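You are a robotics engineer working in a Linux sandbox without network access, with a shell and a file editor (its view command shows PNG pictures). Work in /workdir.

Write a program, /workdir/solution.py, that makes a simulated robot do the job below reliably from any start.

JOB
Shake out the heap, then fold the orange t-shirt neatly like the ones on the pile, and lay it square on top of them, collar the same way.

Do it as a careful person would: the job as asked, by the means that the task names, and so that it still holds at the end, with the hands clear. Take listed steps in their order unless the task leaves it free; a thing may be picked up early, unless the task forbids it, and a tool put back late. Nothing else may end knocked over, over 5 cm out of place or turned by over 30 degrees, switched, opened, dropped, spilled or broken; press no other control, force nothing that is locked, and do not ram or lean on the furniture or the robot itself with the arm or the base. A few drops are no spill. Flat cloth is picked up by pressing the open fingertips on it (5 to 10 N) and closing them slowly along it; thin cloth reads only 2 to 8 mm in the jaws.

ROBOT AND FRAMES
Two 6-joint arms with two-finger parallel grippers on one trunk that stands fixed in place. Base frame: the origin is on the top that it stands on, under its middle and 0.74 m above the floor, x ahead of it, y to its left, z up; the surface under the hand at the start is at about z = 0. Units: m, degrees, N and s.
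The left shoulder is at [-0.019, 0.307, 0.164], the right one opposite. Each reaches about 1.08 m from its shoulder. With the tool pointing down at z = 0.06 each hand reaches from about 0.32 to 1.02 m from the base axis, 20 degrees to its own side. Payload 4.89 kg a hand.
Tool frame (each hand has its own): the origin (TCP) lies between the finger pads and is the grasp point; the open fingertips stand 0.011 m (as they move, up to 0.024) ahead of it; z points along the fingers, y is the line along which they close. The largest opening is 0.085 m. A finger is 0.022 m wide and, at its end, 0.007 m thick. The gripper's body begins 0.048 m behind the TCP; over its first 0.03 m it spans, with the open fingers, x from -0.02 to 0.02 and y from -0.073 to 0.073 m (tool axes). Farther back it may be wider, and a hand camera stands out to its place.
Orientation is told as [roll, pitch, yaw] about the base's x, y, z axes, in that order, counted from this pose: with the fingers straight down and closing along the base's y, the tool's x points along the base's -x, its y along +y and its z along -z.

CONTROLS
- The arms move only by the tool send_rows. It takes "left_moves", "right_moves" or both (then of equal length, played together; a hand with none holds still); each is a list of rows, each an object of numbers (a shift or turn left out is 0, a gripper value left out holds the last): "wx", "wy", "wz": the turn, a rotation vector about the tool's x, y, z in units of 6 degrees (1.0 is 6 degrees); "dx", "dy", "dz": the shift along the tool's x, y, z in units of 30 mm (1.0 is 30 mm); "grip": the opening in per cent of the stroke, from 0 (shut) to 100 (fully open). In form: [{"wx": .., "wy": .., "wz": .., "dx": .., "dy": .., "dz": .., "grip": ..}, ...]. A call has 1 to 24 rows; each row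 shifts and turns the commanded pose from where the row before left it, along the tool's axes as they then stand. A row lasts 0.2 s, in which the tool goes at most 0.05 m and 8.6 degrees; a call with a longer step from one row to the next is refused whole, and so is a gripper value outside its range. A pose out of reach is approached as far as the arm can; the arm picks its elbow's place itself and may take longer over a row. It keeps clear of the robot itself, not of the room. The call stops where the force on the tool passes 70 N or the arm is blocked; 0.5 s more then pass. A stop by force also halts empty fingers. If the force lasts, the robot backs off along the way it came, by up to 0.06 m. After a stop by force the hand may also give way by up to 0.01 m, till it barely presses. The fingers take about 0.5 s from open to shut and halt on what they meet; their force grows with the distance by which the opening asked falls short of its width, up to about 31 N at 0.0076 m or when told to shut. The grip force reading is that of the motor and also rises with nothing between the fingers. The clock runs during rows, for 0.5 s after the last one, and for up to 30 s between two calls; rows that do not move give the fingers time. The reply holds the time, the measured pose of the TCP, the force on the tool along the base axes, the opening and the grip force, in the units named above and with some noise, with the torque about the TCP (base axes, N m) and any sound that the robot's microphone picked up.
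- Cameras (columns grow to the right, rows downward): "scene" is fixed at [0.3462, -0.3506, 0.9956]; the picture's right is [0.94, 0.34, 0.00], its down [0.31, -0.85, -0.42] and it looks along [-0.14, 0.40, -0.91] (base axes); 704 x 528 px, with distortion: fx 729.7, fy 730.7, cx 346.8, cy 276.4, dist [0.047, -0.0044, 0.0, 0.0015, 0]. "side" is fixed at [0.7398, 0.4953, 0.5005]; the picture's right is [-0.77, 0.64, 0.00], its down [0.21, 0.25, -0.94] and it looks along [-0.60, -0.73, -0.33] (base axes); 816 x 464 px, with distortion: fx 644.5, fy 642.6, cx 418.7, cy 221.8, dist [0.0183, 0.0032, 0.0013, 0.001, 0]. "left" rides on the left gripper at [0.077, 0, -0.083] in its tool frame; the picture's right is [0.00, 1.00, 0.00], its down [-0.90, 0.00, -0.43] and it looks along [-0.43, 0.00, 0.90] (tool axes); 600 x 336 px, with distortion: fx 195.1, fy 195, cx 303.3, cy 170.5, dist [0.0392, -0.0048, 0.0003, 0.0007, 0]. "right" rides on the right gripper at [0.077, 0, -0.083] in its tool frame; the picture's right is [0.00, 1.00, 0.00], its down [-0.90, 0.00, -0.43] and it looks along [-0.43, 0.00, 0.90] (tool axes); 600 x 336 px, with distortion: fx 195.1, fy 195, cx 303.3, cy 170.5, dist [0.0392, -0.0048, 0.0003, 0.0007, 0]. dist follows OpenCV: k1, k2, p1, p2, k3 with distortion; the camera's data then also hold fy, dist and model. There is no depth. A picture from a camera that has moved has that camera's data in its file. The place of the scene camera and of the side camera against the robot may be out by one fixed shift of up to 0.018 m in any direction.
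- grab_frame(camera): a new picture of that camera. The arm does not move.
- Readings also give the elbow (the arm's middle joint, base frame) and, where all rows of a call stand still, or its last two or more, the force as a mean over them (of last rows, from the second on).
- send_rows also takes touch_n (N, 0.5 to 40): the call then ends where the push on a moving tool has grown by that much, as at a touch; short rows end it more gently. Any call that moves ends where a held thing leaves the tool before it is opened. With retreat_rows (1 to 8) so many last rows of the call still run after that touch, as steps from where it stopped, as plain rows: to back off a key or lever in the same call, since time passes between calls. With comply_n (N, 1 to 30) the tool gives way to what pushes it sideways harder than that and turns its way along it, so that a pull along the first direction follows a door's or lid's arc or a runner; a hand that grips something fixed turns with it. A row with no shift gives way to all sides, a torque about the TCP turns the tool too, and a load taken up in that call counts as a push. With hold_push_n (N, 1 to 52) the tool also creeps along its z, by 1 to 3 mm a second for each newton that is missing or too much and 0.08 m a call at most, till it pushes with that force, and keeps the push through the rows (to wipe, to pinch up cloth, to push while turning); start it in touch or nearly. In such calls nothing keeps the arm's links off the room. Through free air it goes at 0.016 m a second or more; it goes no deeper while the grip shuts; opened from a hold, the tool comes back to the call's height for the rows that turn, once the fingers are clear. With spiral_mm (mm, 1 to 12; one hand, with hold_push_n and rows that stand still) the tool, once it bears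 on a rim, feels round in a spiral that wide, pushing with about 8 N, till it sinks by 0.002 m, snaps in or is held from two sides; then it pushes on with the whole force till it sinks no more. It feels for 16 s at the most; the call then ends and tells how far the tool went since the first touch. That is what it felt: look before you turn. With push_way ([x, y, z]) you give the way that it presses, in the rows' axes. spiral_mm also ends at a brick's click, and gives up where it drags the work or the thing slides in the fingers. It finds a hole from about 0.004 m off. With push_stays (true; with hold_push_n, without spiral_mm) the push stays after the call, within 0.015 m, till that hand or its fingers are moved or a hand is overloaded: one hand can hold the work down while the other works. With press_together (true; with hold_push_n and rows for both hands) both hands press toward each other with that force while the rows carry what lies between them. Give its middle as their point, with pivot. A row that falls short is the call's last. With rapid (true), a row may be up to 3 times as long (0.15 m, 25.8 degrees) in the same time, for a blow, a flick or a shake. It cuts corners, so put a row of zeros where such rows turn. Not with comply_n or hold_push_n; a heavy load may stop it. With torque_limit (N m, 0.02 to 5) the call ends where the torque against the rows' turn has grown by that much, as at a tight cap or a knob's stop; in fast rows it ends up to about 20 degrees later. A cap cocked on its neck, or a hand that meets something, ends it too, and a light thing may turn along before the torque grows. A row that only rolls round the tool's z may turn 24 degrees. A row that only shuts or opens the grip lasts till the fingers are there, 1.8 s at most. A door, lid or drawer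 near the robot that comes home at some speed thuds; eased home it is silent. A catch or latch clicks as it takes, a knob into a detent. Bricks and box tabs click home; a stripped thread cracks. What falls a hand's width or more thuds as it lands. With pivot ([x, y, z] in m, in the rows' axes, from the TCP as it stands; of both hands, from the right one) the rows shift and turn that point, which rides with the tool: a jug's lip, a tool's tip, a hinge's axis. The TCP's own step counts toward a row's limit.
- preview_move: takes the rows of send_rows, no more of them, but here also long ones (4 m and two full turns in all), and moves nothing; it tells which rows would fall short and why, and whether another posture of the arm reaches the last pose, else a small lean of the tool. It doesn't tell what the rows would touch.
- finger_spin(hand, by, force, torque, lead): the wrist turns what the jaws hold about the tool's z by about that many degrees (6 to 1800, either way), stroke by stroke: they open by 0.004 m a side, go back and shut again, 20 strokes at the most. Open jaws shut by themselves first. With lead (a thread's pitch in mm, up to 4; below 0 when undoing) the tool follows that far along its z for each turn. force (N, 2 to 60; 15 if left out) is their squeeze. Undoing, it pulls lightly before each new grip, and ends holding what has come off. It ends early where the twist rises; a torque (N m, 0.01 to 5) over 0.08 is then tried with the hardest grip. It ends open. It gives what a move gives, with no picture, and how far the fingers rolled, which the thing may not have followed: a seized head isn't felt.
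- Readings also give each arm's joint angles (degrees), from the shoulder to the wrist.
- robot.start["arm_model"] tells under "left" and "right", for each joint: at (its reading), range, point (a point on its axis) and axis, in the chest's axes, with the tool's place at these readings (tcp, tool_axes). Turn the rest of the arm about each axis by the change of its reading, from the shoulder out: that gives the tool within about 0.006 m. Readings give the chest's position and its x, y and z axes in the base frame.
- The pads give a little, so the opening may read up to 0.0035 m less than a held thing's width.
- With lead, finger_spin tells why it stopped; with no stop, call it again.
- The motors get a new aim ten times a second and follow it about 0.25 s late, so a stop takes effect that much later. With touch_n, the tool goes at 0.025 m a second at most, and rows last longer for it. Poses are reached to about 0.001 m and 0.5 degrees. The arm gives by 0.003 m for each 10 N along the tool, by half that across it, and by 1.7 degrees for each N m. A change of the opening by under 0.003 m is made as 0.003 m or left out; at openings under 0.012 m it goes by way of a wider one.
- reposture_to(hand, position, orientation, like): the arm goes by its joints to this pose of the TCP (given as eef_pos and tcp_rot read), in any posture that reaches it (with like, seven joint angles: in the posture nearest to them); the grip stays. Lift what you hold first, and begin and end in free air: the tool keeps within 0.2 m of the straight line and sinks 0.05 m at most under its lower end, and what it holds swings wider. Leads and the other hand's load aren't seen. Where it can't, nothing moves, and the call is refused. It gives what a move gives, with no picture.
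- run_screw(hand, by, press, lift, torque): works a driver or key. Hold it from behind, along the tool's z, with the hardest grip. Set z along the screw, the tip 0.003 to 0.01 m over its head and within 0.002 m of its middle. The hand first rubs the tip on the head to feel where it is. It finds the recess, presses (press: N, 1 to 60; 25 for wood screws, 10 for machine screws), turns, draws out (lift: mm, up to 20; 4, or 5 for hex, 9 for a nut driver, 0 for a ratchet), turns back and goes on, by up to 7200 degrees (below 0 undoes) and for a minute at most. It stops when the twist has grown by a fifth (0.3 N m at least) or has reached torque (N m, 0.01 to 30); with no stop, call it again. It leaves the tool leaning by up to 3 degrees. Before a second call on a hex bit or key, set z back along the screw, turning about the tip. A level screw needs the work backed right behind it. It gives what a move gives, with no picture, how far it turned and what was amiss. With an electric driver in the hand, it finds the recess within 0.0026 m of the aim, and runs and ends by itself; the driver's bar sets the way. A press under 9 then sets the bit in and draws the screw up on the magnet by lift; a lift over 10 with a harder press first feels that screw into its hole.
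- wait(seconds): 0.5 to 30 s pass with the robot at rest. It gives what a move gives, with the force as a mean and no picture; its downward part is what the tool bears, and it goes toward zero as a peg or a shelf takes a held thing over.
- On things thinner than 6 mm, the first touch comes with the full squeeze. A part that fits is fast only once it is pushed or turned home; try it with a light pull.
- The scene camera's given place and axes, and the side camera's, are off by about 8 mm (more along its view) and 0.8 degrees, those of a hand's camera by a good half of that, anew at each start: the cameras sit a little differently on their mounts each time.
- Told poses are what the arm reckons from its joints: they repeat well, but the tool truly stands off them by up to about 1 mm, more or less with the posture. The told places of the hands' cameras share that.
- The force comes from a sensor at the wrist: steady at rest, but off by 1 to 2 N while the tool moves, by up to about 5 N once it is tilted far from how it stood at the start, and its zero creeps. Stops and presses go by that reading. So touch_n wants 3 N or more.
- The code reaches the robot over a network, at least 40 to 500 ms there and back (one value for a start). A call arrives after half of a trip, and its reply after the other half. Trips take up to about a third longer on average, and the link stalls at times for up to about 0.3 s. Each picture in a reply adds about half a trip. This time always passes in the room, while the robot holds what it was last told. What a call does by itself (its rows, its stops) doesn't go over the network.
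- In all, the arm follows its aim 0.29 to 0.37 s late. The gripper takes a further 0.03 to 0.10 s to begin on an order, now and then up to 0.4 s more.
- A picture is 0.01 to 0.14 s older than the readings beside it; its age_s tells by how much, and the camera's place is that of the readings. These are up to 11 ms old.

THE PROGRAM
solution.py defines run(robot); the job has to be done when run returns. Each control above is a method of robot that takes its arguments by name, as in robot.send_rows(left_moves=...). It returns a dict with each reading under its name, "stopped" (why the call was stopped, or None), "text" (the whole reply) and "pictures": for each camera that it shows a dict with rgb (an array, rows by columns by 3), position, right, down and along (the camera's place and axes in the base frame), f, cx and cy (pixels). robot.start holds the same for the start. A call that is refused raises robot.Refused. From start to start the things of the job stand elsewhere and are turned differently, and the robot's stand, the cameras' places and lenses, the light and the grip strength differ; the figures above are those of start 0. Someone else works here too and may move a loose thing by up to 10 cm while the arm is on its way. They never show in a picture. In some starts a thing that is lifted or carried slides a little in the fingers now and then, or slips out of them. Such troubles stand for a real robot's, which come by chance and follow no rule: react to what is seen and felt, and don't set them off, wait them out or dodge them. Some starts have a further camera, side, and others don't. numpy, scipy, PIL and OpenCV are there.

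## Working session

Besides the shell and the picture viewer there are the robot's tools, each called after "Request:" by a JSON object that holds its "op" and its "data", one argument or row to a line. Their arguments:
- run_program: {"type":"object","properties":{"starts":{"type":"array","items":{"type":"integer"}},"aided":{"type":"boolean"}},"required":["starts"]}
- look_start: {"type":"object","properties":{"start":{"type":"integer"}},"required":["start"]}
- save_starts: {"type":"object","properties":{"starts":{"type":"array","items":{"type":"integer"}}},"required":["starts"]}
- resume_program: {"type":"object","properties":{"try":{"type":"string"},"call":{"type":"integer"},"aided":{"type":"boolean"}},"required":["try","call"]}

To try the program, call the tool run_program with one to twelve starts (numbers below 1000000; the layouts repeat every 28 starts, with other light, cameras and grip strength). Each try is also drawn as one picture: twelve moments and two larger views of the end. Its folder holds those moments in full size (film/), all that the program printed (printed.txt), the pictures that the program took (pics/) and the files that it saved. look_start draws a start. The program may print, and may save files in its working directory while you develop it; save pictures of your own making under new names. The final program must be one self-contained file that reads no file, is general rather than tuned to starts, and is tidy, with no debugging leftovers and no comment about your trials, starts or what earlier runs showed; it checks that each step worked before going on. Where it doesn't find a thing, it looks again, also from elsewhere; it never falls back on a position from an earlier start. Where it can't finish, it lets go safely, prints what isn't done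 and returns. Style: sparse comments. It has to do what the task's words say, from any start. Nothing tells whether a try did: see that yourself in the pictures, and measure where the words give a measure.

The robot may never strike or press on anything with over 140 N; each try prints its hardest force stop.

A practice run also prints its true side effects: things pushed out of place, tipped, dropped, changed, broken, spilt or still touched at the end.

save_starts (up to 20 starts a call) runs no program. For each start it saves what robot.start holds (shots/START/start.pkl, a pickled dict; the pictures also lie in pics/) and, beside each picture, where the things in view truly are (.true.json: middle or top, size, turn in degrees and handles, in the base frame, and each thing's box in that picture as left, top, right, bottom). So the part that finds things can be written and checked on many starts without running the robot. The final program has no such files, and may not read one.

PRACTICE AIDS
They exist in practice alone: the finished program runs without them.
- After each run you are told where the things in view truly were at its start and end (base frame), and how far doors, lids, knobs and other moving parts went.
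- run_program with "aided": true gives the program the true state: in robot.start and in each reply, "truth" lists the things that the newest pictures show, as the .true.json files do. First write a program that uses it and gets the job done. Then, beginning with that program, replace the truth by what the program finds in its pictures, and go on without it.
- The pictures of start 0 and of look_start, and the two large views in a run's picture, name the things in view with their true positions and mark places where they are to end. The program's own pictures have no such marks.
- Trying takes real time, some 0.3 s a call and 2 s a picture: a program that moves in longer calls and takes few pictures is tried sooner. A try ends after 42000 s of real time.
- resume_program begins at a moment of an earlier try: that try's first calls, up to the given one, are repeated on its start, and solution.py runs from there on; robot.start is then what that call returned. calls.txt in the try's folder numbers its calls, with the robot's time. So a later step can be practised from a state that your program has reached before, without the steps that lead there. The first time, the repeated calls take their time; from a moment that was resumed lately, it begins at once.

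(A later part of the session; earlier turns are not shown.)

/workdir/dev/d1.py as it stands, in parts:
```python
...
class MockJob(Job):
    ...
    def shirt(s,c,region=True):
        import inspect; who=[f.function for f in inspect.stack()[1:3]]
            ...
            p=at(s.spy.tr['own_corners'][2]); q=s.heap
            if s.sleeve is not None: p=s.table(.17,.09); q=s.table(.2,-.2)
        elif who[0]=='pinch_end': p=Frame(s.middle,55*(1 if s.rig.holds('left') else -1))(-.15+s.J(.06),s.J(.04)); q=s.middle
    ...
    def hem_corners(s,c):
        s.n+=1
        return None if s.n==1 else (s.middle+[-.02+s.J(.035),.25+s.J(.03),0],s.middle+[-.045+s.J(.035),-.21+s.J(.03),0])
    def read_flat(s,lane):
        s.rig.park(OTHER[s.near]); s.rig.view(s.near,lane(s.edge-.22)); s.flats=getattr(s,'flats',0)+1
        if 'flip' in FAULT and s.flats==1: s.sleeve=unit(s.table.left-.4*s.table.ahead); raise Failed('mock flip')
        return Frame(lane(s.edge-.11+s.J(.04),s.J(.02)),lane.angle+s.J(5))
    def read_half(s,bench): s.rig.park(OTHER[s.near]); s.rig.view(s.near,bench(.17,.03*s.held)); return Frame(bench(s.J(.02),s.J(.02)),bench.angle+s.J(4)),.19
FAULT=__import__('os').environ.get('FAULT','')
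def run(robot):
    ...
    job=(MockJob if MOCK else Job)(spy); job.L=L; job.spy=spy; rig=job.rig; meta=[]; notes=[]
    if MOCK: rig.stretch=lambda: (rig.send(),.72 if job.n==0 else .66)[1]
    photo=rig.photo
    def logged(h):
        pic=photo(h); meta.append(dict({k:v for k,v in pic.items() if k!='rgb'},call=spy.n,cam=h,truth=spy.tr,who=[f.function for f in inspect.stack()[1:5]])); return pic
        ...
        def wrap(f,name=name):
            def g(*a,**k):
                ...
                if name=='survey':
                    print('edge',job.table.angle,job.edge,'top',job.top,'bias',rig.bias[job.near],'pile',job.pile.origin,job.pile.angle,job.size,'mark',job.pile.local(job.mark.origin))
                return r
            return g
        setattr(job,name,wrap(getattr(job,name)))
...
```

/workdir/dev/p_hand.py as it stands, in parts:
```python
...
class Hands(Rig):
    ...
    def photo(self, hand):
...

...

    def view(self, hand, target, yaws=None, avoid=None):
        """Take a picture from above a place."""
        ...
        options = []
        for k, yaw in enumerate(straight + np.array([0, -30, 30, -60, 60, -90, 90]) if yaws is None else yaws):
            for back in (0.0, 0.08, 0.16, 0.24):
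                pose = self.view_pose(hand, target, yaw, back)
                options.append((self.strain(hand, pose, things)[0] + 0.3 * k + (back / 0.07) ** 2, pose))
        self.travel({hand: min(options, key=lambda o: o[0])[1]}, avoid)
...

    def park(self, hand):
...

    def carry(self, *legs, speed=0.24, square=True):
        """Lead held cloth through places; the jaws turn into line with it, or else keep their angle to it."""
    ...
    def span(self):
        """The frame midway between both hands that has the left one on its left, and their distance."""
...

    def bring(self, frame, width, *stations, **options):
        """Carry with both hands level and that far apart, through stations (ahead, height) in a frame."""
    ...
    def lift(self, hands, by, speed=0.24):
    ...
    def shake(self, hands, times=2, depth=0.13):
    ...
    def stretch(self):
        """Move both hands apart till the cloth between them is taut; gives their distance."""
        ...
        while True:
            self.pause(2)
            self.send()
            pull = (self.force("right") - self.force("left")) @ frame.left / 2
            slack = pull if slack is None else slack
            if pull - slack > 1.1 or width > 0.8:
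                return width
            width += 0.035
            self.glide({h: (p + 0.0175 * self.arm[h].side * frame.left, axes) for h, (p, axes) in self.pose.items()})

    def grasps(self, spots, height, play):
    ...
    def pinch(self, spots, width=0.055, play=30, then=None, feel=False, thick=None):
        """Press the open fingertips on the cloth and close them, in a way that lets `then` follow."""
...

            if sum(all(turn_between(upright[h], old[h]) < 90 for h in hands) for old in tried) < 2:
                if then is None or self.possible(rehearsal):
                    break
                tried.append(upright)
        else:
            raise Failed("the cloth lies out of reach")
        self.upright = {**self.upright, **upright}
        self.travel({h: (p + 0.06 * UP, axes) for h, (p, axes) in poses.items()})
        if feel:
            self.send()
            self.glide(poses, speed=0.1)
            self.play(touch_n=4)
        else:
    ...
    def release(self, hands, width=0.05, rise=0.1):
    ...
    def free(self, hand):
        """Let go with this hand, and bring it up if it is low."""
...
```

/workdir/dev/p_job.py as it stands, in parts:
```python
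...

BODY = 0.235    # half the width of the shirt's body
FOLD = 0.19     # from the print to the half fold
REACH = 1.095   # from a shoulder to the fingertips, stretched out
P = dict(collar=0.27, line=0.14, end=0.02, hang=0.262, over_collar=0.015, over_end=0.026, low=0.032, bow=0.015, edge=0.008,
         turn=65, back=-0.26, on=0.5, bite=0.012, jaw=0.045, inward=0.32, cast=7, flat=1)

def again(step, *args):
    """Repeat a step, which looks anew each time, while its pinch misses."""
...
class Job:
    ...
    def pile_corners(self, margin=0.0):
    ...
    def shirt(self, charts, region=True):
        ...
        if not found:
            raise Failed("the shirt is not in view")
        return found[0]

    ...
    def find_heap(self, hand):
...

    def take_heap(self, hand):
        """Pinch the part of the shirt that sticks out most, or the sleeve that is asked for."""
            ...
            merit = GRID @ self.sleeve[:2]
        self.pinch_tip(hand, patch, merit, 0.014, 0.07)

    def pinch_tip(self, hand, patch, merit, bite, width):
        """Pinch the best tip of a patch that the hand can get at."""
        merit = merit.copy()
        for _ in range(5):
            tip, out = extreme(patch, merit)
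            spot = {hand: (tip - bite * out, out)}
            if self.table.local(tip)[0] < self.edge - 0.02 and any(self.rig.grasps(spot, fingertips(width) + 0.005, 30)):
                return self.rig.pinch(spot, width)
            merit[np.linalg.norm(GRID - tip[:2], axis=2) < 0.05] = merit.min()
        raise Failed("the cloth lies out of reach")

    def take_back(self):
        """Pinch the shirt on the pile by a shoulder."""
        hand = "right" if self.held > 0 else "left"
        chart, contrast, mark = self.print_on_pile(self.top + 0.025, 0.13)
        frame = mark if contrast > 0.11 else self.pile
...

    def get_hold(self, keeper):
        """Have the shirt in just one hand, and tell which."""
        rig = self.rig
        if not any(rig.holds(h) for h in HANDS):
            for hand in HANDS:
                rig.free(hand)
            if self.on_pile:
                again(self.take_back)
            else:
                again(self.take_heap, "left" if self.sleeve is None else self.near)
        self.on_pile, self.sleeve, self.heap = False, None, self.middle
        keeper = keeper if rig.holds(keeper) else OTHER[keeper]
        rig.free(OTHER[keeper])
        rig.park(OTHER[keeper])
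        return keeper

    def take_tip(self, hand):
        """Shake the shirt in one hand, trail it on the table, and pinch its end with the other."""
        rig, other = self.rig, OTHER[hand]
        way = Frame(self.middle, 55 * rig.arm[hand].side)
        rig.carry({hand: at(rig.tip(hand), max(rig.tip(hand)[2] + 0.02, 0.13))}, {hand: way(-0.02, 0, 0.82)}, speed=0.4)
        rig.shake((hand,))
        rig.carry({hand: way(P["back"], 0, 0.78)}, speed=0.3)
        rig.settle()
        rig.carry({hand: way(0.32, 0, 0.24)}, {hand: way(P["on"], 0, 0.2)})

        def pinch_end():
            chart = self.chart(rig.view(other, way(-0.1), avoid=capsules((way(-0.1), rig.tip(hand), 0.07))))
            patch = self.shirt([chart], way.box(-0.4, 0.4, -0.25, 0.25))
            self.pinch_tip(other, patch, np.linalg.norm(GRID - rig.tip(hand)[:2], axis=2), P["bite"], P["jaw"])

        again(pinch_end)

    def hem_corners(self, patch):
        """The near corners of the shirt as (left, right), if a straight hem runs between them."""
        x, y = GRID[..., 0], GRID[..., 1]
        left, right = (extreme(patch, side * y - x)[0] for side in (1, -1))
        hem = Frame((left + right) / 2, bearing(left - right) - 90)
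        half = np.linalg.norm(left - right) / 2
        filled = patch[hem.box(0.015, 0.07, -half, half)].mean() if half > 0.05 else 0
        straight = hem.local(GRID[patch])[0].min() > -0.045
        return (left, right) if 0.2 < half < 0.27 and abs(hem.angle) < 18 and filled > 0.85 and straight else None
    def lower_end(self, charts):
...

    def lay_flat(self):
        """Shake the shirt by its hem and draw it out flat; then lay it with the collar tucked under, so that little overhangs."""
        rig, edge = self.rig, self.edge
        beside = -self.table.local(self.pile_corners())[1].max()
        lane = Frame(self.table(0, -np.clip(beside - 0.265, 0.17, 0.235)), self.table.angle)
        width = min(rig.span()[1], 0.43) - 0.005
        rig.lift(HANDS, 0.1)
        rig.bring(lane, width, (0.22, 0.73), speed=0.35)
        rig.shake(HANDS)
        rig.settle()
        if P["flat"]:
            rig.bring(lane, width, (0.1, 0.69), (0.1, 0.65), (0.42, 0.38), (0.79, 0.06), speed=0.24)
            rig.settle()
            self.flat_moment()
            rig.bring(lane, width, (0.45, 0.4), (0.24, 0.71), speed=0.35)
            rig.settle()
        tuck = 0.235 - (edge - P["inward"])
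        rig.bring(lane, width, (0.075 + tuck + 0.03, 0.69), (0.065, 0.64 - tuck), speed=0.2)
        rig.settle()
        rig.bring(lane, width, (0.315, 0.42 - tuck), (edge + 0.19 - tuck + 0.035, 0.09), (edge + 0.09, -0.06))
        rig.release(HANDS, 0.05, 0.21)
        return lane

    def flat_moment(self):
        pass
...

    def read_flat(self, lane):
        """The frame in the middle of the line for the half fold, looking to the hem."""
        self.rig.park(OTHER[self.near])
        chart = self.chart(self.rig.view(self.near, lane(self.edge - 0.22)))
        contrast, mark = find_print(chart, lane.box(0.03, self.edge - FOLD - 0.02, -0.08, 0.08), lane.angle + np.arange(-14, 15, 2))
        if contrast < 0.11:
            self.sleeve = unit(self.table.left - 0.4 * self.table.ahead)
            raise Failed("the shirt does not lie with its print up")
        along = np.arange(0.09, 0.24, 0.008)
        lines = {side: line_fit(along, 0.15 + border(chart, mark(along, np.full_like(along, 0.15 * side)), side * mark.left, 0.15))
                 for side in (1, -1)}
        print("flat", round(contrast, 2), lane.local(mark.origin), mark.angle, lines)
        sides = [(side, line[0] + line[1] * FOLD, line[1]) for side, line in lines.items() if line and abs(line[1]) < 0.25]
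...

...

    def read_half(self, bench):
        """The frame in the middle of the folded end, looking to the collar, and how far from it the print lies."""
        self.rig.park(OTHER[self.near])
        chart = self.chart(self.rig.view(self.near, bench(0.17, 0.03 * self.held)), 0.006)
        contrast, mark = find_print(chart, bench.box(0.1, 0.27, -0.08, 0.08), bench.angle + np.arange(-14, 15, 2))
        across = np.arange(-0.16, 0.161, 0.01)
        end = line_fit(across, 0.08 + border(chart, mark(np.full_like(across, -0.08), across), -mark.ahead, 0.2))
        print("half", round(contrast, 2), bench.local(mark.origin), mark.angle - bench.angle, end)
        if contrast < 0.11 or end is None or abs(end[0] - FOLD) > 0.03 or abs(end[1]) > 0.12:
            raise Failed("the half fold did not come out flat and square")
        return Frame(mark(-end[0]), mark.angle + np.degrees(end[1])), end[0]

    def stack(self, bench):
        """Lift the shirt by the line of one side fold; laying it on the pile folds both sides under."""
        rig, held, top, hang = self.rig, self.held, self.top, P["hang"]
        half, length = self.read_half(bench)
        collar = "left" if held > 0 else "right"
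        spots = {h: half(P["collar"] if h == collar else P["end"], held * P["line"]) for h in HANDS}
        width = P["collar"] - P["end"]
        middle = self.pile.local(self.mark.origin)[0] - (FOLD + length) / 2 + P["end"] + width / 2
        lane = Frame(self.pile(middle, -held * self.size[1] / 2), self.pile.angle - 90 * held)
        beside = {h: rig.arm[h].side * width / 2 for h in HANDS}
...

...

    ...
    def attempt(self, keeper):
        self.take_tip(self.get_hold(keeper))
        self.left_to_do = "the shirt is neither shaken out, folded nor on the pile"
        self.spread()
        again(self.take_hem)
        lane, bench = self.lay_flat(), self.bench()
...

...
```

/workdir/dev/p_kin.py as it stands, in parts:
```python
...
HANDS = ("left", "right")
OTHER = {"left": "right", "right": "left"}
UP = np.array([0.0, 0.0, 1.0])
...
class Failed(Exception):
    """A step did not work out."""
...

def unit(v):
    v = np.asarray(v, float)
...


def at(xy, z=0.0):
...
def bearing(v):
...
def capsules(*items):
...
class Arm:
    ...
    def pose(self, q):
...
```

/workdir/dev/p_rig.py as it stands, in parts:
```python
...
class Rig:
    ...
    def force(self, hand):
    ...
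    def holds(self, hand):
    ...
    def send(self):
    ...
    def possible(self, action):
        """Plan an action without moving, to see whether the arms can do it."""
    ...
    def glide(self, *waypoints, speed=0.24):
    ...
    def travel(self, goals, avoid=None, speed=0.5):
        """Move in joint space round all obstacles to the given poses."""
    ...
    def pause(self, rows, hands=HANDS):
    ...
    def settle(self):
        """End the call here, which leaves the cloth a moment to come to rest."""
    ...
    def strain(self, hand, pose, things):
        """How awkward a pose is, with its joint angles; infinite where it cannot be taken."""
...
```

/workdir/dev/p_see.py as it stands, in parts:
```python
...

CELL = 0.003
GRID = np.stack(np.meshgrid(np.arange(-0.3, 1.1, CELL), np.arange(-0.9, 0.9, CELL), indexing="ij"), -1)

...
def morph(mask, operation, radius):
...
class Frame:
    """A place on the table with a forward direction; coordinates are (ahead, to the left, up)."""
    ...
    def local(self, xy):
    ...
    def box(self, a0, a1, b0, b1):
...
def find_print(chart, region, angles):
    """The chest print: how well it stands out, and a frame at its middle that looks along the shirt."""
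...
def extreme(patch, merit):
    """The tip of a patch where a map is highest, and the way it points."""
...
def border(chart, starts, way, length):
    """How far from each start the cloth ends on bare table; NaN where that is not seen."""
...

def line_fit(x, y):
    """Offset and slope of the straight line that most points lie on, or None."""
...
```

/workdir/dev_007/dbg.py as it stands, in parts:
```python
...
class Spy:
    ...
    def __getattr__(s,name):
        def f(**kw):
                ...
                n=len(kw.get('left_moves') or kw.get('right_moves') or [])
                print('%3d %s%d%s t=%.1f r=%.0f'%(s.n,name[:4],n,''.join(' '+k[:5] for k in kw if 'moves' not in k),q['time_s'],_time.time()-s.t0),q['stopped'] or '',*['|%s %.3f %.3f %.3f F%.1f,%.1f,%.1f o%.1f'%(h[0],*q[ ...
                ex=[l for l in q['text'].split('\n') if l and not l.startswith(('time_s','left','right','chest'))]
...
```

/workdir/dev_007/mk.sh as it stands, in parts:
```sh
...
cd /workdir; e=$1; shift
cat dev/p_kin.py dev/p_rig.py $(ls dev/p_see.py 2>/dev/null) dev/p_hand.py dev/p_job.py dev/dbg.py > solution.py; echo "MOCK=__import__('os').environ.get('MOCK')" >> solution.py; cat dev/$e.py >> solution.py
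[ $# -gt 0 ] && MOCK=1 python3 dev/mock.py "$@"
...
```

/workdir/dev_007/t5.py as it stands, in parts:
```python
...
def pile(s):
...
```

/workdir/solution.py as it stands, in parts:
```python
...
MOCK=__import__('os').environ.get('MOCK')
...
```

```bash
cd /workdir && cp -r dev dev_008 && python3 - <<'E'
import re
def sub(f,a,b,n=1):
    s=open(f).read(); assert s.count(a)>=1,(f,a); assert n!=1 or s.count(a)==1,(f,a,s.count(a)); open(f,'w').write(s.replace(a,b))
H='dev/p_hand.py'; J='dev/p_job.py'; S='dev/p_see.py'
sub(H,'''            self.pause(2)
            self.send()
            pull = (self.force("right") - self.force("left")) @ frame.left / 2
            slack = pull if slack is None else slack
            if pull - slack > 1.1 or width > 0.8:
                return width
            width += 0.035
            self.glide({h: (p + 0.0175 * self.arm[h].side * frame.left, axes) for h, (p, axes) in self.pose.items()})
''','''            self.pause(3)
            self.send()
            pull = (self.force("right") - self.force("left")) @ frame.left / 2
            slack = min(pull, 1.1) if slack is None else slack
            if pull > slack + 1.7 or width > 0.76:
                return width
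            step = 0.04 if pull < slack + 0.9 else 0.025
            width += step
            self.glide({h: (p + step / 2 * self.arm[h].side * frame.left, axes) for h, (p, axes) in self.pose.items()})
''')
sub(H,'''                if then is None or self.possible(rehearsal):
                    break
                tried.append(upright)
        else:
            raise Failed("the cloth lies out of reach")
        self.upright = {**self.upright, **upright}
        self.travel({h: (p + 0.06 * UP, axes) for h, (p, axes) in poses.items()})
''','''                tried.append(upright)
                if then is None or self.possible(rehearsal):
                    with contextlib.suppress(Failed):
                        self.travel({h: (p + 0.06 * UP, axes) for h, (p, axes) in poses.items()})
                        break
        else:
            raise Failed("the cloth lies out of reach")
        self.upright = {**self.upright, **upright}
''')
sub(H,'''        for k, yaw in enumerate(straight + np.array([0, -30, 30, -60, 60, -90, 90]) if yaws is None else yaws):
''','''        for k, yaw in enumerate([*yaws, *straight + np.array([0, -30, 30, -60, 60, -90, 90])]):
''')
sub(H,'def view(self, hand, target, yaws=None, avoid=None):','def view(self, hand, target, yaws=(), avoid=None):')
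sub(H,'''options.append((self.strain(hand, pose, things)[0] + 0.3 * k + (back / 0.07) ** 2, pose))''',
      '''cost = 0.3 * k + 20 * (k >= len(yaws)) + (back / 0.07) ** 2
                options.append((self.strain(hand, pose, things)[0] + cost, pose))''')
sub(S,'''def line_fit(x, y):''','''def centred(chart, frame, along):
    """Move a frame sideways to the middle between the shirt's side edges, as far as they are seen."""
    errors = []
    for side in (1, -1):
        excess = 0.15 + border(chart, frame(along, np.full_like(along, 0.15 * side)), side * frame.left, 0.15) - BODY
        excess = excess[np.abs(excess) < 0.04]
        if len(excess) > 3:
            errors.append(side * np.median(excess))
    return Frame(frame(0, np.mean(errors or [0])), frame.angle)


def line_fit(x, y):''')
sub(S,'''CELL = 0.003
''','''BODY = 0.233    # half the width of the shirt's body
CELL = 0.003
''')
sub(J,'''BODY = 0.235    # half the width of the shirt's body
''','')
sub(J,'''hang=0.262, over_collar=0.015, over_end=0.026, low=0.032, bow=0.015, edge=0.008,''','''hang=0.251, over_collar=0.015, over_end=0.026, low=0.032, bow=0.015, edge=0.019,''')
sub(J,'''back=-0.26, on=0.5, bite=0.012, jaw=0.045, inward=0.32, cast=7, flat=1)''','''bite=0.012, jaw=0.045, cast=7, flat=1, rev=0.395, tuck=0.595, out=0.15, drop=-0.1)''')
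s=open(J).read()
def repl(name,new):
    global s
    m=re.search(r'    def '+name+r'\(.*?(?=\n    def |\n    # --|\n\ndef )',s,re.S); s=s[:m.start()]+new.strip('\n')+'\n'+s[m.end():]
repl('take_heap','''
    def take_heap(self, hand, way=None):
        """Pinch the part of the shirt that sticks out most, or else the one that lies farthest that way."""
        self.rig.park(OTHER[hand])
        patch = self.find_heap(hand)
        self.heap = at(GRID[patch].mean(0))
        if way is None:
            core = ndimage.distance_transform_edt(patch)
            merit = ndimage.distance_transform_edt(~morph(patch, cv2.MORPH_OPEN, min(0.065, 0.8 * CELL * core.max()))) * CELL
        else:
            merit = GRID @ way[:2]
        self.pinch_tip(hand, patch, merit, 0.014, 0.07)
''')
repl('pinch_tip','''
    def pinch_tip(self, hand, patch, merit, bite, width):
        """Pinch the best tip of a patch that the hand can get at."""
        merit = merit.copy()
        for _ in range(6):
            tip, out = extreme(patch, merit)
            spot = tip - bite * out
            fingers = spot + np.outer([-1, 1], out) * (width / 2 + 0.005)
            off_pile = (np.abs(self.pile.local(fingers)) - self.size[:, None] / 2).max(0).min()
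            if off_pile > 0.012 and self.table.local(tip)[0] < self.edge - 0.02:
                with contextlib.suppress(OutOfReach):
                    return self.rig.pinch({hand: (spot, out)}, width)
            merit[np.linalg.norm(GRID - tip[:2], axis=2) < 0.05] = merit.min()
        raise OutOfReach("the cloth lies out of reach")
''')
repl('get_hold','''
    def get_hold(self, keeper):
        """Have the shirt in just one hand, and tell which."""
        rig, sleeve = self.rig, self.sleeve
        self.sleeve = None
        if not any(rig.holds(h) for h in HANDS):
            for hand in HANDS:
                rig.free(hand)
            if self.on_pile:
                again(self.take_back)
            else:
                again(self.take_heap, *sleeve or (keeper,))
        self.on_pile, self.heap = False, self.middle
        keeper = keeper if rig.holds(keeper) else OTHER[keeper]
        rig.free(OTHER[keeper])
        rig.park(OTHER[keeper])
        return keeper
''')
repl('take_tip','''
    def take_tip(self, hand):
        """Shake the shirt in one hand, trail it on the table, and pinch its end with the other."""
        rig, other = self.rig, OTHER[hand]
        way = Frame(self.middle, 55 * rig.arm[hand].side)

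        def trail(back, height, end):
            rig.park(other)
            rig.carry({hand: at(rig.tip(hand), max(rig.tip(hand)[2] + 0.02, 0.13))}, {hand: way(-0.02, 0, 0.82)}, speed=0.4)
            rig.shake((hand,))
            rig.carry({hand: way(back, 0, height)}, speed=0.3)
            rig.settle()
            rig.carry({hand: way(end - 0.18, 0, 0.24)}, {hand: way(end, 0, 0.2)})
            again(pinch_end)

        def pinch_end():
            chart = self.chart(rig.view(other, way(-0.1), avoid=capsules((way(-0.1), rig.tip(hand), 0.07))))
            patch = self.shirt([chart], way.box(-0.4, 0.4, -0.25, 0.25))
            self.pinch_tip(other, patch, np.linalg.norm(GRID - rig.tip(hand)[:2], axis=2), P["bite"], P["jaw"])

        try:
            trail(-0.26, 0.78, 0.5)
        except OutOfReach:
            trail(-0.24, 0.58, 0.27)
''')
repl('spread','''
    def spread(self, keeper):
        """From corner to corner, till the shirt hangs by its sleeves and its hem can be laid out."""
        rig, bench = self.rig, Frame(self.middle, 0)

        def lay_out(width):
            rig.bring(bench, width, (0.05, 0.6))
            rig.shake(HANDS)
            rig.bring(bench, width, (-0.1, 0.535), (0.1, 0.345), (0.22, 0.305))

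        def hem_shows():
            with contextlib.suppress(OutOfReach):
                return self.hem_corners(self.lower_end([self.chart(rig.photo(h)) for h in HANDS]))

        def pinch_corner(hand):
            patch = self.lower_end([self.chart(rig.view(hand, bench(-0.05)))])
            self.pinch_tip(hand, patch, -GRID @ unit([1, -0.25 * rig.arm[hand].side]), 0.02, 0.055)

        for swaps_left in (3, 2, 1, 0):
            rig.lift(HANDS, 0.1)
            rig.bring(bench, min(rig.span()[1], 0.62), (0.05, 0.6), speed=0.35)
            width = rig.stretch()
            print("width", round(width, 3))
            # The taut width tells the hold: along one side, sleeve to sleeve, or diagonally.
            if 0.575 < width < 0.725:
                for _ in range(3):
                    lay_out(width)
                    if hem_shows():
                        rig.bring(bench, 0.3, (0.16, 0.18))
                        rig.bring(bench, 0.26, (0.14, 0.08))
                        return rig.release(HANDS, 0.06)
            else:
                lay_out(width - 0.05)
            if swaps_left:
                hand = keeper if width < 0.575 else OTHER[keeper]
                side = rig.arm[hand].side
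                rig.carry({hand: bench(0.12, 0.17 * side, 0.08), OTHER[hand]: bench(0.22, -0.3 * side, 0.23)})
                rig.release((hand,), 0.06)
                again(pinch_corner, hand)
        raise Failed("the shirt did not open out")
''')
repl('lay_flat','''
    def lay_flat(self):
        """Shake the shirt by its hem and draw it out flat; then lay it with the collar tucked under, so that little overhangs."""
        rig, edge = self.rig, self.edge
        beside = -self.table.local(self.pile_corners())[1].max()
        lane = Frame(self.table(0, -np.clip(beside - 0.265, 0.17, 0.235)), self.table.angle)
        width = min(rig.span()[1], 0.43) - 0.005
        rig.lift(HANDS, 0.1)
        rig.bring(lane, width, (0.22, 0.73), speed=0.35)
        rig.shake(HANDS)
        rig.settle()
        if P["flat"]:
            rig.bring(lane, width, (0.1, 0.69), (0.1, 0.66), (0.42, 0.39), (0.67, 0.22))
            rig.settle()
            self.flat_moment()
            rig.bring(lane, width, (0.45, 0.45), (0.24, 0.72), speed=0.35)
            rig.settle()
        turn = max(edge - P["rev"], 0.05)
        rig.bring(lane, width, (turn + 0.12, 0.7), (turn, P["tuck"]), speed=0.2)
        rig.settle()
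        rig.bring(lane, width, (turn + 0.25, 0.375), (edge + P["out"], 0.09), (edge + 0.085, P["drop"]))
        rig.release(HANDS, 0.05, 0.15 - P["drop"])
        return lane
''')
repl('read_flat','''
    def read_flat(self, lane):
        """The frame in the middle of the line for the half fold, looking to the hem."""
        self.rig.park(OTHER[self.near])
        chart = self.chart(self.rig.view(self.near, lane(self.edge - 0.22)))
        contrast, mark = find_print(chart, lane.box(0.03, self.edge - FOLD - 0.02, -0.08, 0.08), lane.angle + np.arange(-14, 15, 2))
        print("flat", round(contrast, 2), np.round(lane.local(mark.origin), 3), round(mark.angle - lane.angle, 1))
        if contrast < 0.11:
            self.sleeve = OTHER[self.near], unit(-self.table.left - 0.4 * self.table.ahead)
            raise Failed("the shirt does not lie with its print up")
        return centred(chart, Frame(mark.origin + FOLD * lane.ahead, mark.angle), np.arange(-0.04, 0.05, 0.008))
''')
repl('read_half','''
    def read_half(self, bench):
        """Frames in the middle of the folded end and of the print, both looking to the collar."""
        self.rig.park(OTHER[self.near])
        chart = self.chart(self.rig.view(self.near, bench(0.17, 0.03 * self.held)), 0.006)
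        contrast, mark = find_print(chart, bench.box(0.1, 0.27, -0.08, 0.08), bench.angle + np.arange(-14, 15, 2))
        across = np.arange(-0.16, 0.161, 0.01)
        line = line_fit(across, 0.08 + border(chart, mark(np.full_like(across, -0.08), across), -mark.ahead, 0.2))
        print("half", round(contrast, 2), np.round(bench.local(mark.origin), 3), round(mark.angle - bench.angle, 1), line)
        if contrast < 0.11 or line is None or abs(line[0] - FOLD) > 0.03 or abs(line[1]) > 0.16:
            self.sleeve = "right", bench.left
            raise Failed("the half fold did not come out flat and square")
        end = Frame(mark(-line[0], line[0] * line[1] / -2), mark.angle + np.degrees(line[1]))
        return centred(chart, end, np.arange(0.02, 0.055, 0.004)), mark
''')
s=s.replace('''        half, length = self.read_half(bench)
        collar = "left" if held > 0 else "right"
        spots = {h: half(P["collar"] if h == collar else P["end"], held * P["line"]) for h in HANDS}
        width = P["collar"] - P["end"]
        middle = self.pile.local(self.mark.origin)[0] - (FOLD + length) / 2 + P["end"] + width / 2
''','''        end, mark = self.read_half(bench)
        half = Frame(end.origin, bearing(mark.origin - end.origin))
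        collar = "left" if held > 0 else "right"
        spots = {collar: half(P["collar"]) + held * P["line"] * mark.left, OTHER[collar]: half(P["end"]) + held * P["line"] * end.left}
        width = P["collar"] - P["end"]
        by_print = self.pile.local(self.mark.origin)[0] - half.local(mark.origin)[0]
        middle = (by_print - self.size[0] / 2) / 2 + 0.004 + P["end"] + width / 2
''')
s=s.replace('''        self.take_tip(self.get_hold(keeper))
        self.left_to_do = "the shirt is neither shaken out, folded nor on the pile"
        self.spread()
''','''        keeper = self.get_hold(keeper)
        self.left_to_do = "the shirt is neither shaken out, folded nor on the pile"
        self.take_tip(keeper)
        self.spread(keeper)
''')
s=s.replace('raise Failed("the shirt is not in view")','raise OutOfReach("the shirt is not in view")')
open(J,'w').write(s)
sub(H,'raise Failed("the cloth lies out of reach")','raise OutOfReach("the cloth lies out of reach")')
sub('dev/p_kin.py','''def unit(v):''','''class OutOfReach(Failed):
    """The cloth does not lie where a hand can take it."""


def unit(v):''')
D='dev/d1.py'
sub(D,"return Frame(bench(s.J(.02),s.J(.02)),bench.angle+s.J(4)),.19","e=Frame(bench(s.J(.02),s.J(.02)),bench.angle+s.J(4)); return e,Frame(e(.185),e.angle+s.J(3))")
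sub(D,"s.sleeve=unit(s.table.left-.4*s.table.ahead); raise","s.sleeve=OTHER[s.near],unit(-s.table.left-.4*s.table.ahead); s.flipped=1; raise")
sub(D,"if s.sleeve is not None: p=s.table(.17,.09); q=s.table(.2,-.2)","if getattr(s,'flipped',0): p=s.table(.15,-.47); q=s.table(.2,-.2)")
sub(D,"return None if s.n==1 else (","return None if s.n==0 else (")
sub(D,"    if MOCK: rig.stretch=lambda: (rig.send(),.72 if job.n==0 else .66)[1]\n","""    if MOCK:
        ws=iter([.79,.66]*9); rig.stretch=lambda: (rig.send(),next(ws))[1]
""")
sub(D,"""job.pile.local(job.mark.origin))
""","""job.pile.local(job.mark.origin))
                if name==P.get('stop'): notes.append('edge %.1f %.3f top %.3f pile %s %.1f'%(job.table.angle,job.edge,job.top,np.round(job.pile.origin[:2],3),job.pile.angle) if name=='survey' else ''); raise RuntimeError('stop')
""")
sub('dev/dbg.py',"""for h in HANDS],flush=True)""","""for h in HANDS],'open',[t.get('lies_open') for t in q.get('truth') or []][:1],flush=True)""")
E
sed -i 's/^#VAR.*/#VAR/' dev/d1.py; sed -i "s/^#VAR/#VAR\nP['stop']='survey'/" dev/d1.py; dev/mk.sh d1; FAULT=quiet MOCK=1 python3 dev/mock.py 0 4
```

```text
0 t=9 edge 45.0 0.450 top 0.032 pile [ 0.578 -0.368] 41.0; FAILED RuntimeError('stop')
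4 t=9 edge -45.0 0.450 top 0.032 pile [0.441 0.491] 157.0; FAILED RuntimeError('stop')
```

Request:
{"op": "run_program", "data": {
  "starts": [1012,1040,1068,1096,1008,1009,1010,1011,1013,1014,1015,1016],
  "aided": true
}}

```text
start 1012: the program ran to its end; ended at 12 s after 9 calls; force stops 0; side effects: none; picture: runs/009_start1012/film.png
truly, at the start (base frame, m): orange t-shirt middle [0.194, 0.149, 0.044], its own corners (two of the hem, then the upper outer ends) [[0.122, 0.21, 0.004], [0.215, 0.155, 0.002], [0.048, 0.117, 0.012], [0.187, 0.24, 0.001]], the middle of its top edge [0.249, 0.049, 0.005], 12% lying open; folded orange t-shirt middle [0.441, 0.491, 0.029], turned 67.0 degrees; folded orange t-shirt middle [0.442, 0.491, 0.009], turned 64.0 degrees
truly, at the end (base frame, m): orange t-shirt middle [0.194, 0.149, 0.044], its own corners (two of the hem, then the upper outer ends) [[0.122, 0.21, 0.004], [0.215, 0.155, 0.002], [0.048, 0.117, 0.012], [0.187, 0.24, 0.001]], the middle of its top edge [0.249, 0.049, 0.005], 12% lying open
None t=7 survey@6: pose out of reach ['survey:900', 'gauge:916', 'view:694']; FAILED Failed('pose out of reach')

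start 1040: the program ran to its end; ended at 8 s after 9 calls; force stops 0; side effects: none; picture: runs/009_start1040/film.png
truly, at the start (base frame, m): orange t-shirt middle [0.194, 0.149, 0.044], its own corners (two of the hem, then the upper outer ends) [[0.122, 0.21, 0.004], [0.215, 0.155, 0.002], [0.048, 0.117, 0.012], [0.187, 0.24, 0.001]], the middle of its top edge [0.249, 0.049, 0.005], 12% lying open; folded orange t-shirt middle [0.441, 0.491, 0.029], turned 67.0 degrees; folded orange t-shirt middle [0.442, 0.491, 0.009], turned 64.0 degrees
truly, at the end (base frame, m): orange t-shirt middle [0.194, 0.149, 0.044], its own corners (two of the hem, then the upper outer ends) [[0.122, 0.21, 0.004], [0.215, 0.155, 0.002], [0.048, 0.117, 0.012], [0.187, 0.24, 0.001]], the middle of its top edge [0.249, 0.049, 0.005], 12% lying open
None t=5 survey@6: pose out of reach ['survey:900', 'gauge:916', 'view:694']; FAILED Failed('pose out of reach')

start 1068: the program ran to its end; ended at 7 s after 9 calls; force stops 0; side effects: none; picture: runs/009_start1068/film.png
truly, at the start (base frame, m): orange t-shirt middle [0.194, 0.149, 0.044], its own corners (two of the hem, then the upper outer ends) [[0.122, 0.21, 0.004], [0.215, 0.155, 0.002], [0.048, 0.117, 0.012], [0.187, 0.24, 0.001]], the middle of its top edge [0.249, 0.049, 0.005], 12% lying open; folded orange t-shirt middle [0.441, 0.491, 0.029], turned 67.0 degrees; folded orange t-shirt middle [0.442, 0.491, 0.009], turned 64.0 degrees
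truly, at the end (base frame, m): orange t-shirt middle [0.194, 0.149, 0.044], its own corners (two of the hem, then the upper outer ends) [[0.122, 0.21, 0.004], [0.215, 0.155, 0.002], [0.048, 0.117, 0.012], [0.187, 0.24, 0.001]], the middle of its top edge [0.249, 0.049, 0.005], 12% lying open
None t=5 survey@6: pose out of reach ['survey:900', 'gauge:916', 'view:694']; FAILED Failed('pose out of reach')

start 1096: the program ran to its end; ended at 9 s after 9 calls; force stops 0; side effects: none; picture: runs/009_start1096/film.png
truly, at the start (base frame, m): orange t-shirt middle [0.194, 0.149, 0.044], its own corners (two of the hem, then the upper outer ends) [[0.122, 0.21, 0.004], [0.215, 0.155, 0.002], [0.048, 0.117, 0.012], [0.187, 0.24, 0.001]], the middle of its top edge [0.249, 0.049, 0.005], 12% lying open; folded orange t-shirt middle [0.441, 0.491, 0.029], turned 67.0 degrees; folded orange t-shirt middle [0.442, 0.491, 0.009], turned 64.0 degrees
truly, at the end (base frame, m): orange t-shirt middle [0.194, 0.149, 0.044], its own corners (two of the hem, then the upper outer ends) [[0.122, 0.21, 0.004], [0.215, 0.155, 0.002], [0.048, 0.117, 0.012], [0.187, 0.24, 0.001]], the middle of its top edge [0.249, 0.049, 0.005], 12% lying open
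None t=5 survey@6: pose out of reach ['survey:900', 'gauge:916', 'view:694']; FAILED Failed('pose out of reach')

start 1008: the program ran to its end; ended at 17 s after 11 calls; force stops 0; side effects: none; picture: runs/009_start1008/film.png
truly, at the start (base frame, m): orange t-shirt middle [0.22, -0.123, 0.044], its own corners (two of the hem, then the upper outer ends) [[0.28, -0.051, 0.004], [0.225, -0.144, 0.002], [0.188, 0.022, 0.012], [0.311, -0.116, 0.001]], the middle of its top edge [0.12, -0.178, 0.005], 12% lying open; folded orange t-shirt middle [0.578, -0.368, 0.029], turned -49.0 degrees; folded orange t-shirt middle [0.583, -0.366, 0.009], turned -52.0 degrees
truly, at the end (base frame, m): orange t-shirt middle [0.22, -0.123, 0.044], its own corners (two of the hem, then the upper outer ends) [[0.28, -0.051, 0.004], [0.225, -0.144, 0.002], [0.188, 0.022, 0.012], [0.311, -0.116, 0.001]], the middle of its top edge [0.12, -0.178, 0.005], 12% lying open; folded orange t-shirt middle [0.578, -0.368, 0.029], turned -49.0 degrees; folded orange t-shirt middle [0.583, -0.366, 0.009], turned -52.0 degrees
None t=15 edge 45.5 0.447 top 0.026 pile [ 0.576 -0.372] 41.0; FAILED RuntimeError('stop')

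start 1009: the program ran to its end; ended at 14 s after 11 calls; force stops 0; side effects: none; picture: runs/009_start1009/film.png
truly, at the start (base frame, m): orange t-shirt middle [0.22, -0.123, 0.044], its own corners (two of the hem, then the upper outer ends) [[0.28, -0.051, 0.004], [0.225, -0.144, 0.002], [0.188, 0.022, 0.012], [0.311, -0.116, 0.001]], the middle of its top edge [0.12, -0.178, 0.005], 12% lying open; folded orange t-shirt middle [0.548, -0.406, 0.029], turned -34.0 degrees; folded orange t-shirt middle [0.541, -0.397, 0.009], turned -37.0 degrees
truly, at the end (base frame, m): orange t-shirt middle [0.22, -0.123, 0.044], its own corners (two of the hem, then the upper outer ends) [[0.28, -0.051, 0.004], [0.225, -0.144, 0.002], [0.188, 0.022, 0.012], [0.311, -0.116, 0.001]], the middle of its top edge [0.12, -0.178, 0.005], 12% lying open; folded orange t-shirt middle [0.548, -0.406, 0.029], turned -34.0 degrees; folded orange t-shirt middle [0.541, -0.397, 0.009], turned -37.0 degrees
None t=12 edge 44.5 0.450 top 0.040 pile [ 0.544 -0.408] 55.7; FAILED RuntimeError('stop')

start 1010: the program ran to its end; ended at 14 s after 11 calls; force stops 0; side effects: none; picture: runs/009_start1010/film.png
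truly, at the start (base frame, m): orange t-shirt middle [0.22, -0.052, 0.044], its own corners (two of the hem, then the upper outer ends) [[0.28, 0.02, 0.004], [0.225, -0.073, 0.002], [0.188, 0.093, 0.012], [0.311, -0.046, 0.001]], the middle of its top edge [0.12, -0.108, 0.005], 12% lying open; folded orange t-shirt middle [0.589, -0.248, 0.029], turned -30.0 degrees; folded orange t-shirt middle [0.585, -0.243, 0.009], turned -32.0 degrees
truly, at the end (base frame, m): orange t-shirt middle [0.22, -0.052, 0.044], its own corners (two of the hem, then the upper outer ends) [[0.28, 0.02, 0.004], [0.225, -0.073, 0.002], [0.188, 0.093, 0.012], [0.311, -0.046, 0.001]], the middle of its top edge [0.12, -0.108, 0.005], 12% lying open; folded orange t-shirt middle [0.589, -0.248, 0.029], turned -30.0 degrees; folded orange t-shirt middle [0.585, -0.243, 0.009], turned -32.0 degrees
None t=12 edge 45.0 0.498 top 0.027 pile [ 0.59 -0.25] 60.0; FAILED RuntimeError('stop')

start 1011: the program ran to its end; ended at 19 s after 11 calls; force stops 0; side effects: none; picture: runs/009_start1011/film.png
truly, at the start (base frame, m): orange t-shirt middle [0.22, -0.052, 0.044], its own corners (two of the hem, then the upper outer ends) [[0.28, 0.02, 0.004], [0.225, -0.073, 0.002], [0.188, 0.093, 0.012], [0.311, -0.046, 0.001]], the middle of its top edge [0.12, -0.108, 0.005], 12% lying open; folded orange t-shirt middle [0.565, -0.341, 0.029], turned -45.0 degrees; folded orange t-shirt middle [0.567, -0.335, 0.009], turned -47.0 degrees
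truly, at the end (base frame, m): orange t-shirt middle [0.22, -0.052, 0.044], its own corners (two of the hem, then the upper outer ends) [[0.28, 0.02, 0.004], [0.225, -0.073, 0.002], [0.188, 0.093, 0.012], [0.311, -0.046, 0.001]], the middle of its top edge [0.12, -0.108, 0.005], 12% lying open; folded orange t-shirt middle [0.565, -0.341, 0.029], turned -45.0 degrees; folded orange t-shirt middle [0.567, -0.335, 0.009], turned -47.0 degrees
None t=15 edge 45.0 0.498 top 0.036 pile [ 0.563 -0.343] 45.3; FAILED RuntimeError('stop')

start 1013: the program ran to its end; ended at 14 s after 11 calls; force stops 0; side effects: none; picture: runs/009_start1013/film.png
truly, at the start (base frame, m): orange t-shirt middle [0.22, -0.123, 0.044], its own corners (two of the hem, then the upper outer ends) [[0.28, -0.051, 0.004], [0.225, -0.144, 0.002], [0.188, 0.022, 0.012], [0.311, -0.116, 0.001]], the middle of its top edge [0.12, -0.178, 0.005], 12% lying open; folded orange t-shirt middle [0.593, -0.359, 0.029], turned -23.0 degrees; folded orange t-shirt middle [0.594, -0.361, 0.009], turned -25.0 degrees
truly, at the end (base frame, m): orange t-shirt middle [0.22, -0.123, 0.044], its own corners (two of the hem, then the upper outer ends) [[0.28, -0.051, 0.004], [0.225, -0.144, 0.002], [0.188, 0.022, 0.012], [0.311, -0.116, 0.001]], the middle of its top edge [0.12, -0.178, 0.005], 12% lying open; folded orange t-shirt middle [0.593, -0.359, 0.029], turned -23.0 degrees; folded orange t-shirt middle [0.594, -0.361, 0.009], turned -25.0 degrees
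None t=12 edge 44.5 0.450 top 0.031 pile [ 0.594 -0.362] 66.8; FAILED RuntimeError('stop')

start 1014: the program ran to its end; ended at 19 s after 11 calls; force stops 0; side effects: none; picture: runs/009_start1014/film.png
truly, at the start (base frame, m): orange t-shirt middle [0.22, -0.123, 0.044], its own corners (two of the hem, then the upper outer ends) [[0.28, -0.051, 0.004], [0.225, -0.144, 0.002], [0.188, 0.022, 0.012], [0.311, -0.116, 0.001]], the middle of its top edge [0.12, -0.178, 0.005], 12% lying open; folded orange t-shirt middle [0.549, -0.305, 0.029], turned -55.0 degrees; folded orange t-shirt middle [0.55, -0.301, 0.009], turned -57.0 degrees
truly, at the end (base frame, m): orange t-shirt middle [0.22, -0.123, 0.044], its own corners (two of the hem, then the upper outer ends) [[0.28, -0.051, 0.004], [0.225, -0.144, 0.002], [0.188, 0.022, 0.012], [0.311, -0.116, 0.001]], the middle of its top edge [0.12, -0.178, 0.005], 12% lying open; folded orange t-shirt middle [0.549, -0.305, 0.029], turned -55.0 degrees; folded orange t-shirt middle [0.55, -0.301, 0.009], turned -57.0 degrees
None t=15 edge 45.0 0.444 top 0.029 pile [ 0.544 -0.308] 35.5; FAILED RuntimeError('stop')

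start 1015: the program ran to its end; ended at 13 s after 11 calls; force stops 0; side effects: none; picture: runs/009_start1015/film.png
truly, at the start (base frame, m): orange t-shirt middle [0.22, -0.123, 0.044], its own corners (two of the hem, then the upper outer ends) [[0.28, -0.051, 0.004], [0.225, -0.144, 0.002], [0.188, 0.022, 0.012], [0.311, -0.116, 0.001]], the middle of its top edge [0.12, -0.178, 0.005], 12% lying open; folded orange t-shirt middle [0.61, -0.35, 0.029], turned -43.0 degrees; folded orange t-shirt middle [0.61, -0.343, 0.009], turned -46.0 degrees
truly, at the end (base frame, m): orange t-shirt middle [0.22, -0.123, 0.044], its own corners (two of the hem, then the upper outer ends) [[0.28, -0.051, 0.004], [0.225, -0.144, 0.002], [0.188, 0.022, 0.012], [0.311, -0.116, 0.001]], the middle of its top edge [0.12, -0.178, 0.005], 12% lying open; folded orange t-shirt middle [0.61, -0.35, 0.029], turned -43.0 degrees; folded orange t-shirt middle [0.61, -0.343, 0.009], turned -46.0 degrees
None t=11 edge 45.0 0.450 top 0.028 pile [ 0.607 -0.353] 46.3; FAILED RuntimeError('stop')

start 1016: the program ran to its end; ended at 17 s after 11 calls; force stops 0; side effects: none; picture: runs/009_start1016/film.png
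truly, at the start (base frame, m): orange t-shirt middle [0.22, -0.123, 0.044], its own corners (two of the hem, then the upper outer ends) [[0.28, -0.051, 0.004], [0.225, -0.144, 0.002], [0.188, 0.022, 0.012], [0.311, -0.116, 0.001]], the middle of its top edge [0.12, -0.178, 0.005], 12% lying open; folded orange t-shirt middle [0.588, -0.411, 0.029], turned -42.0 degrees; folded orange t-shirt middle [0.586, -0.403, 0.009], turned -44.0 degrees
truly, at the end (base frame, m): orange t-shirt middle [0.22, -0.123, 0.044], its own corners (two of the hem, then the upper outer ends) [[0.28, -0.051, 0.004], [0.225, -0.144, 0.002], [0.188, 0.022, 0.012], [0.311, -0.116, 0.001]], the middle of its top edge [0.12, -0.178, 0.005], 12% lying open; folded orange t-shirt middle [0.588, -0.411, 0.029], turned -42.0 degrees; folded orange t-shirt middle [0.586, -0.403, 0.009], turned -44.0 degrees
None t=14 edge 45.5 0.444 top 0.035 pile [ 0.585 -0.412] 48.6; FAILED RuntimeError('stop')
```

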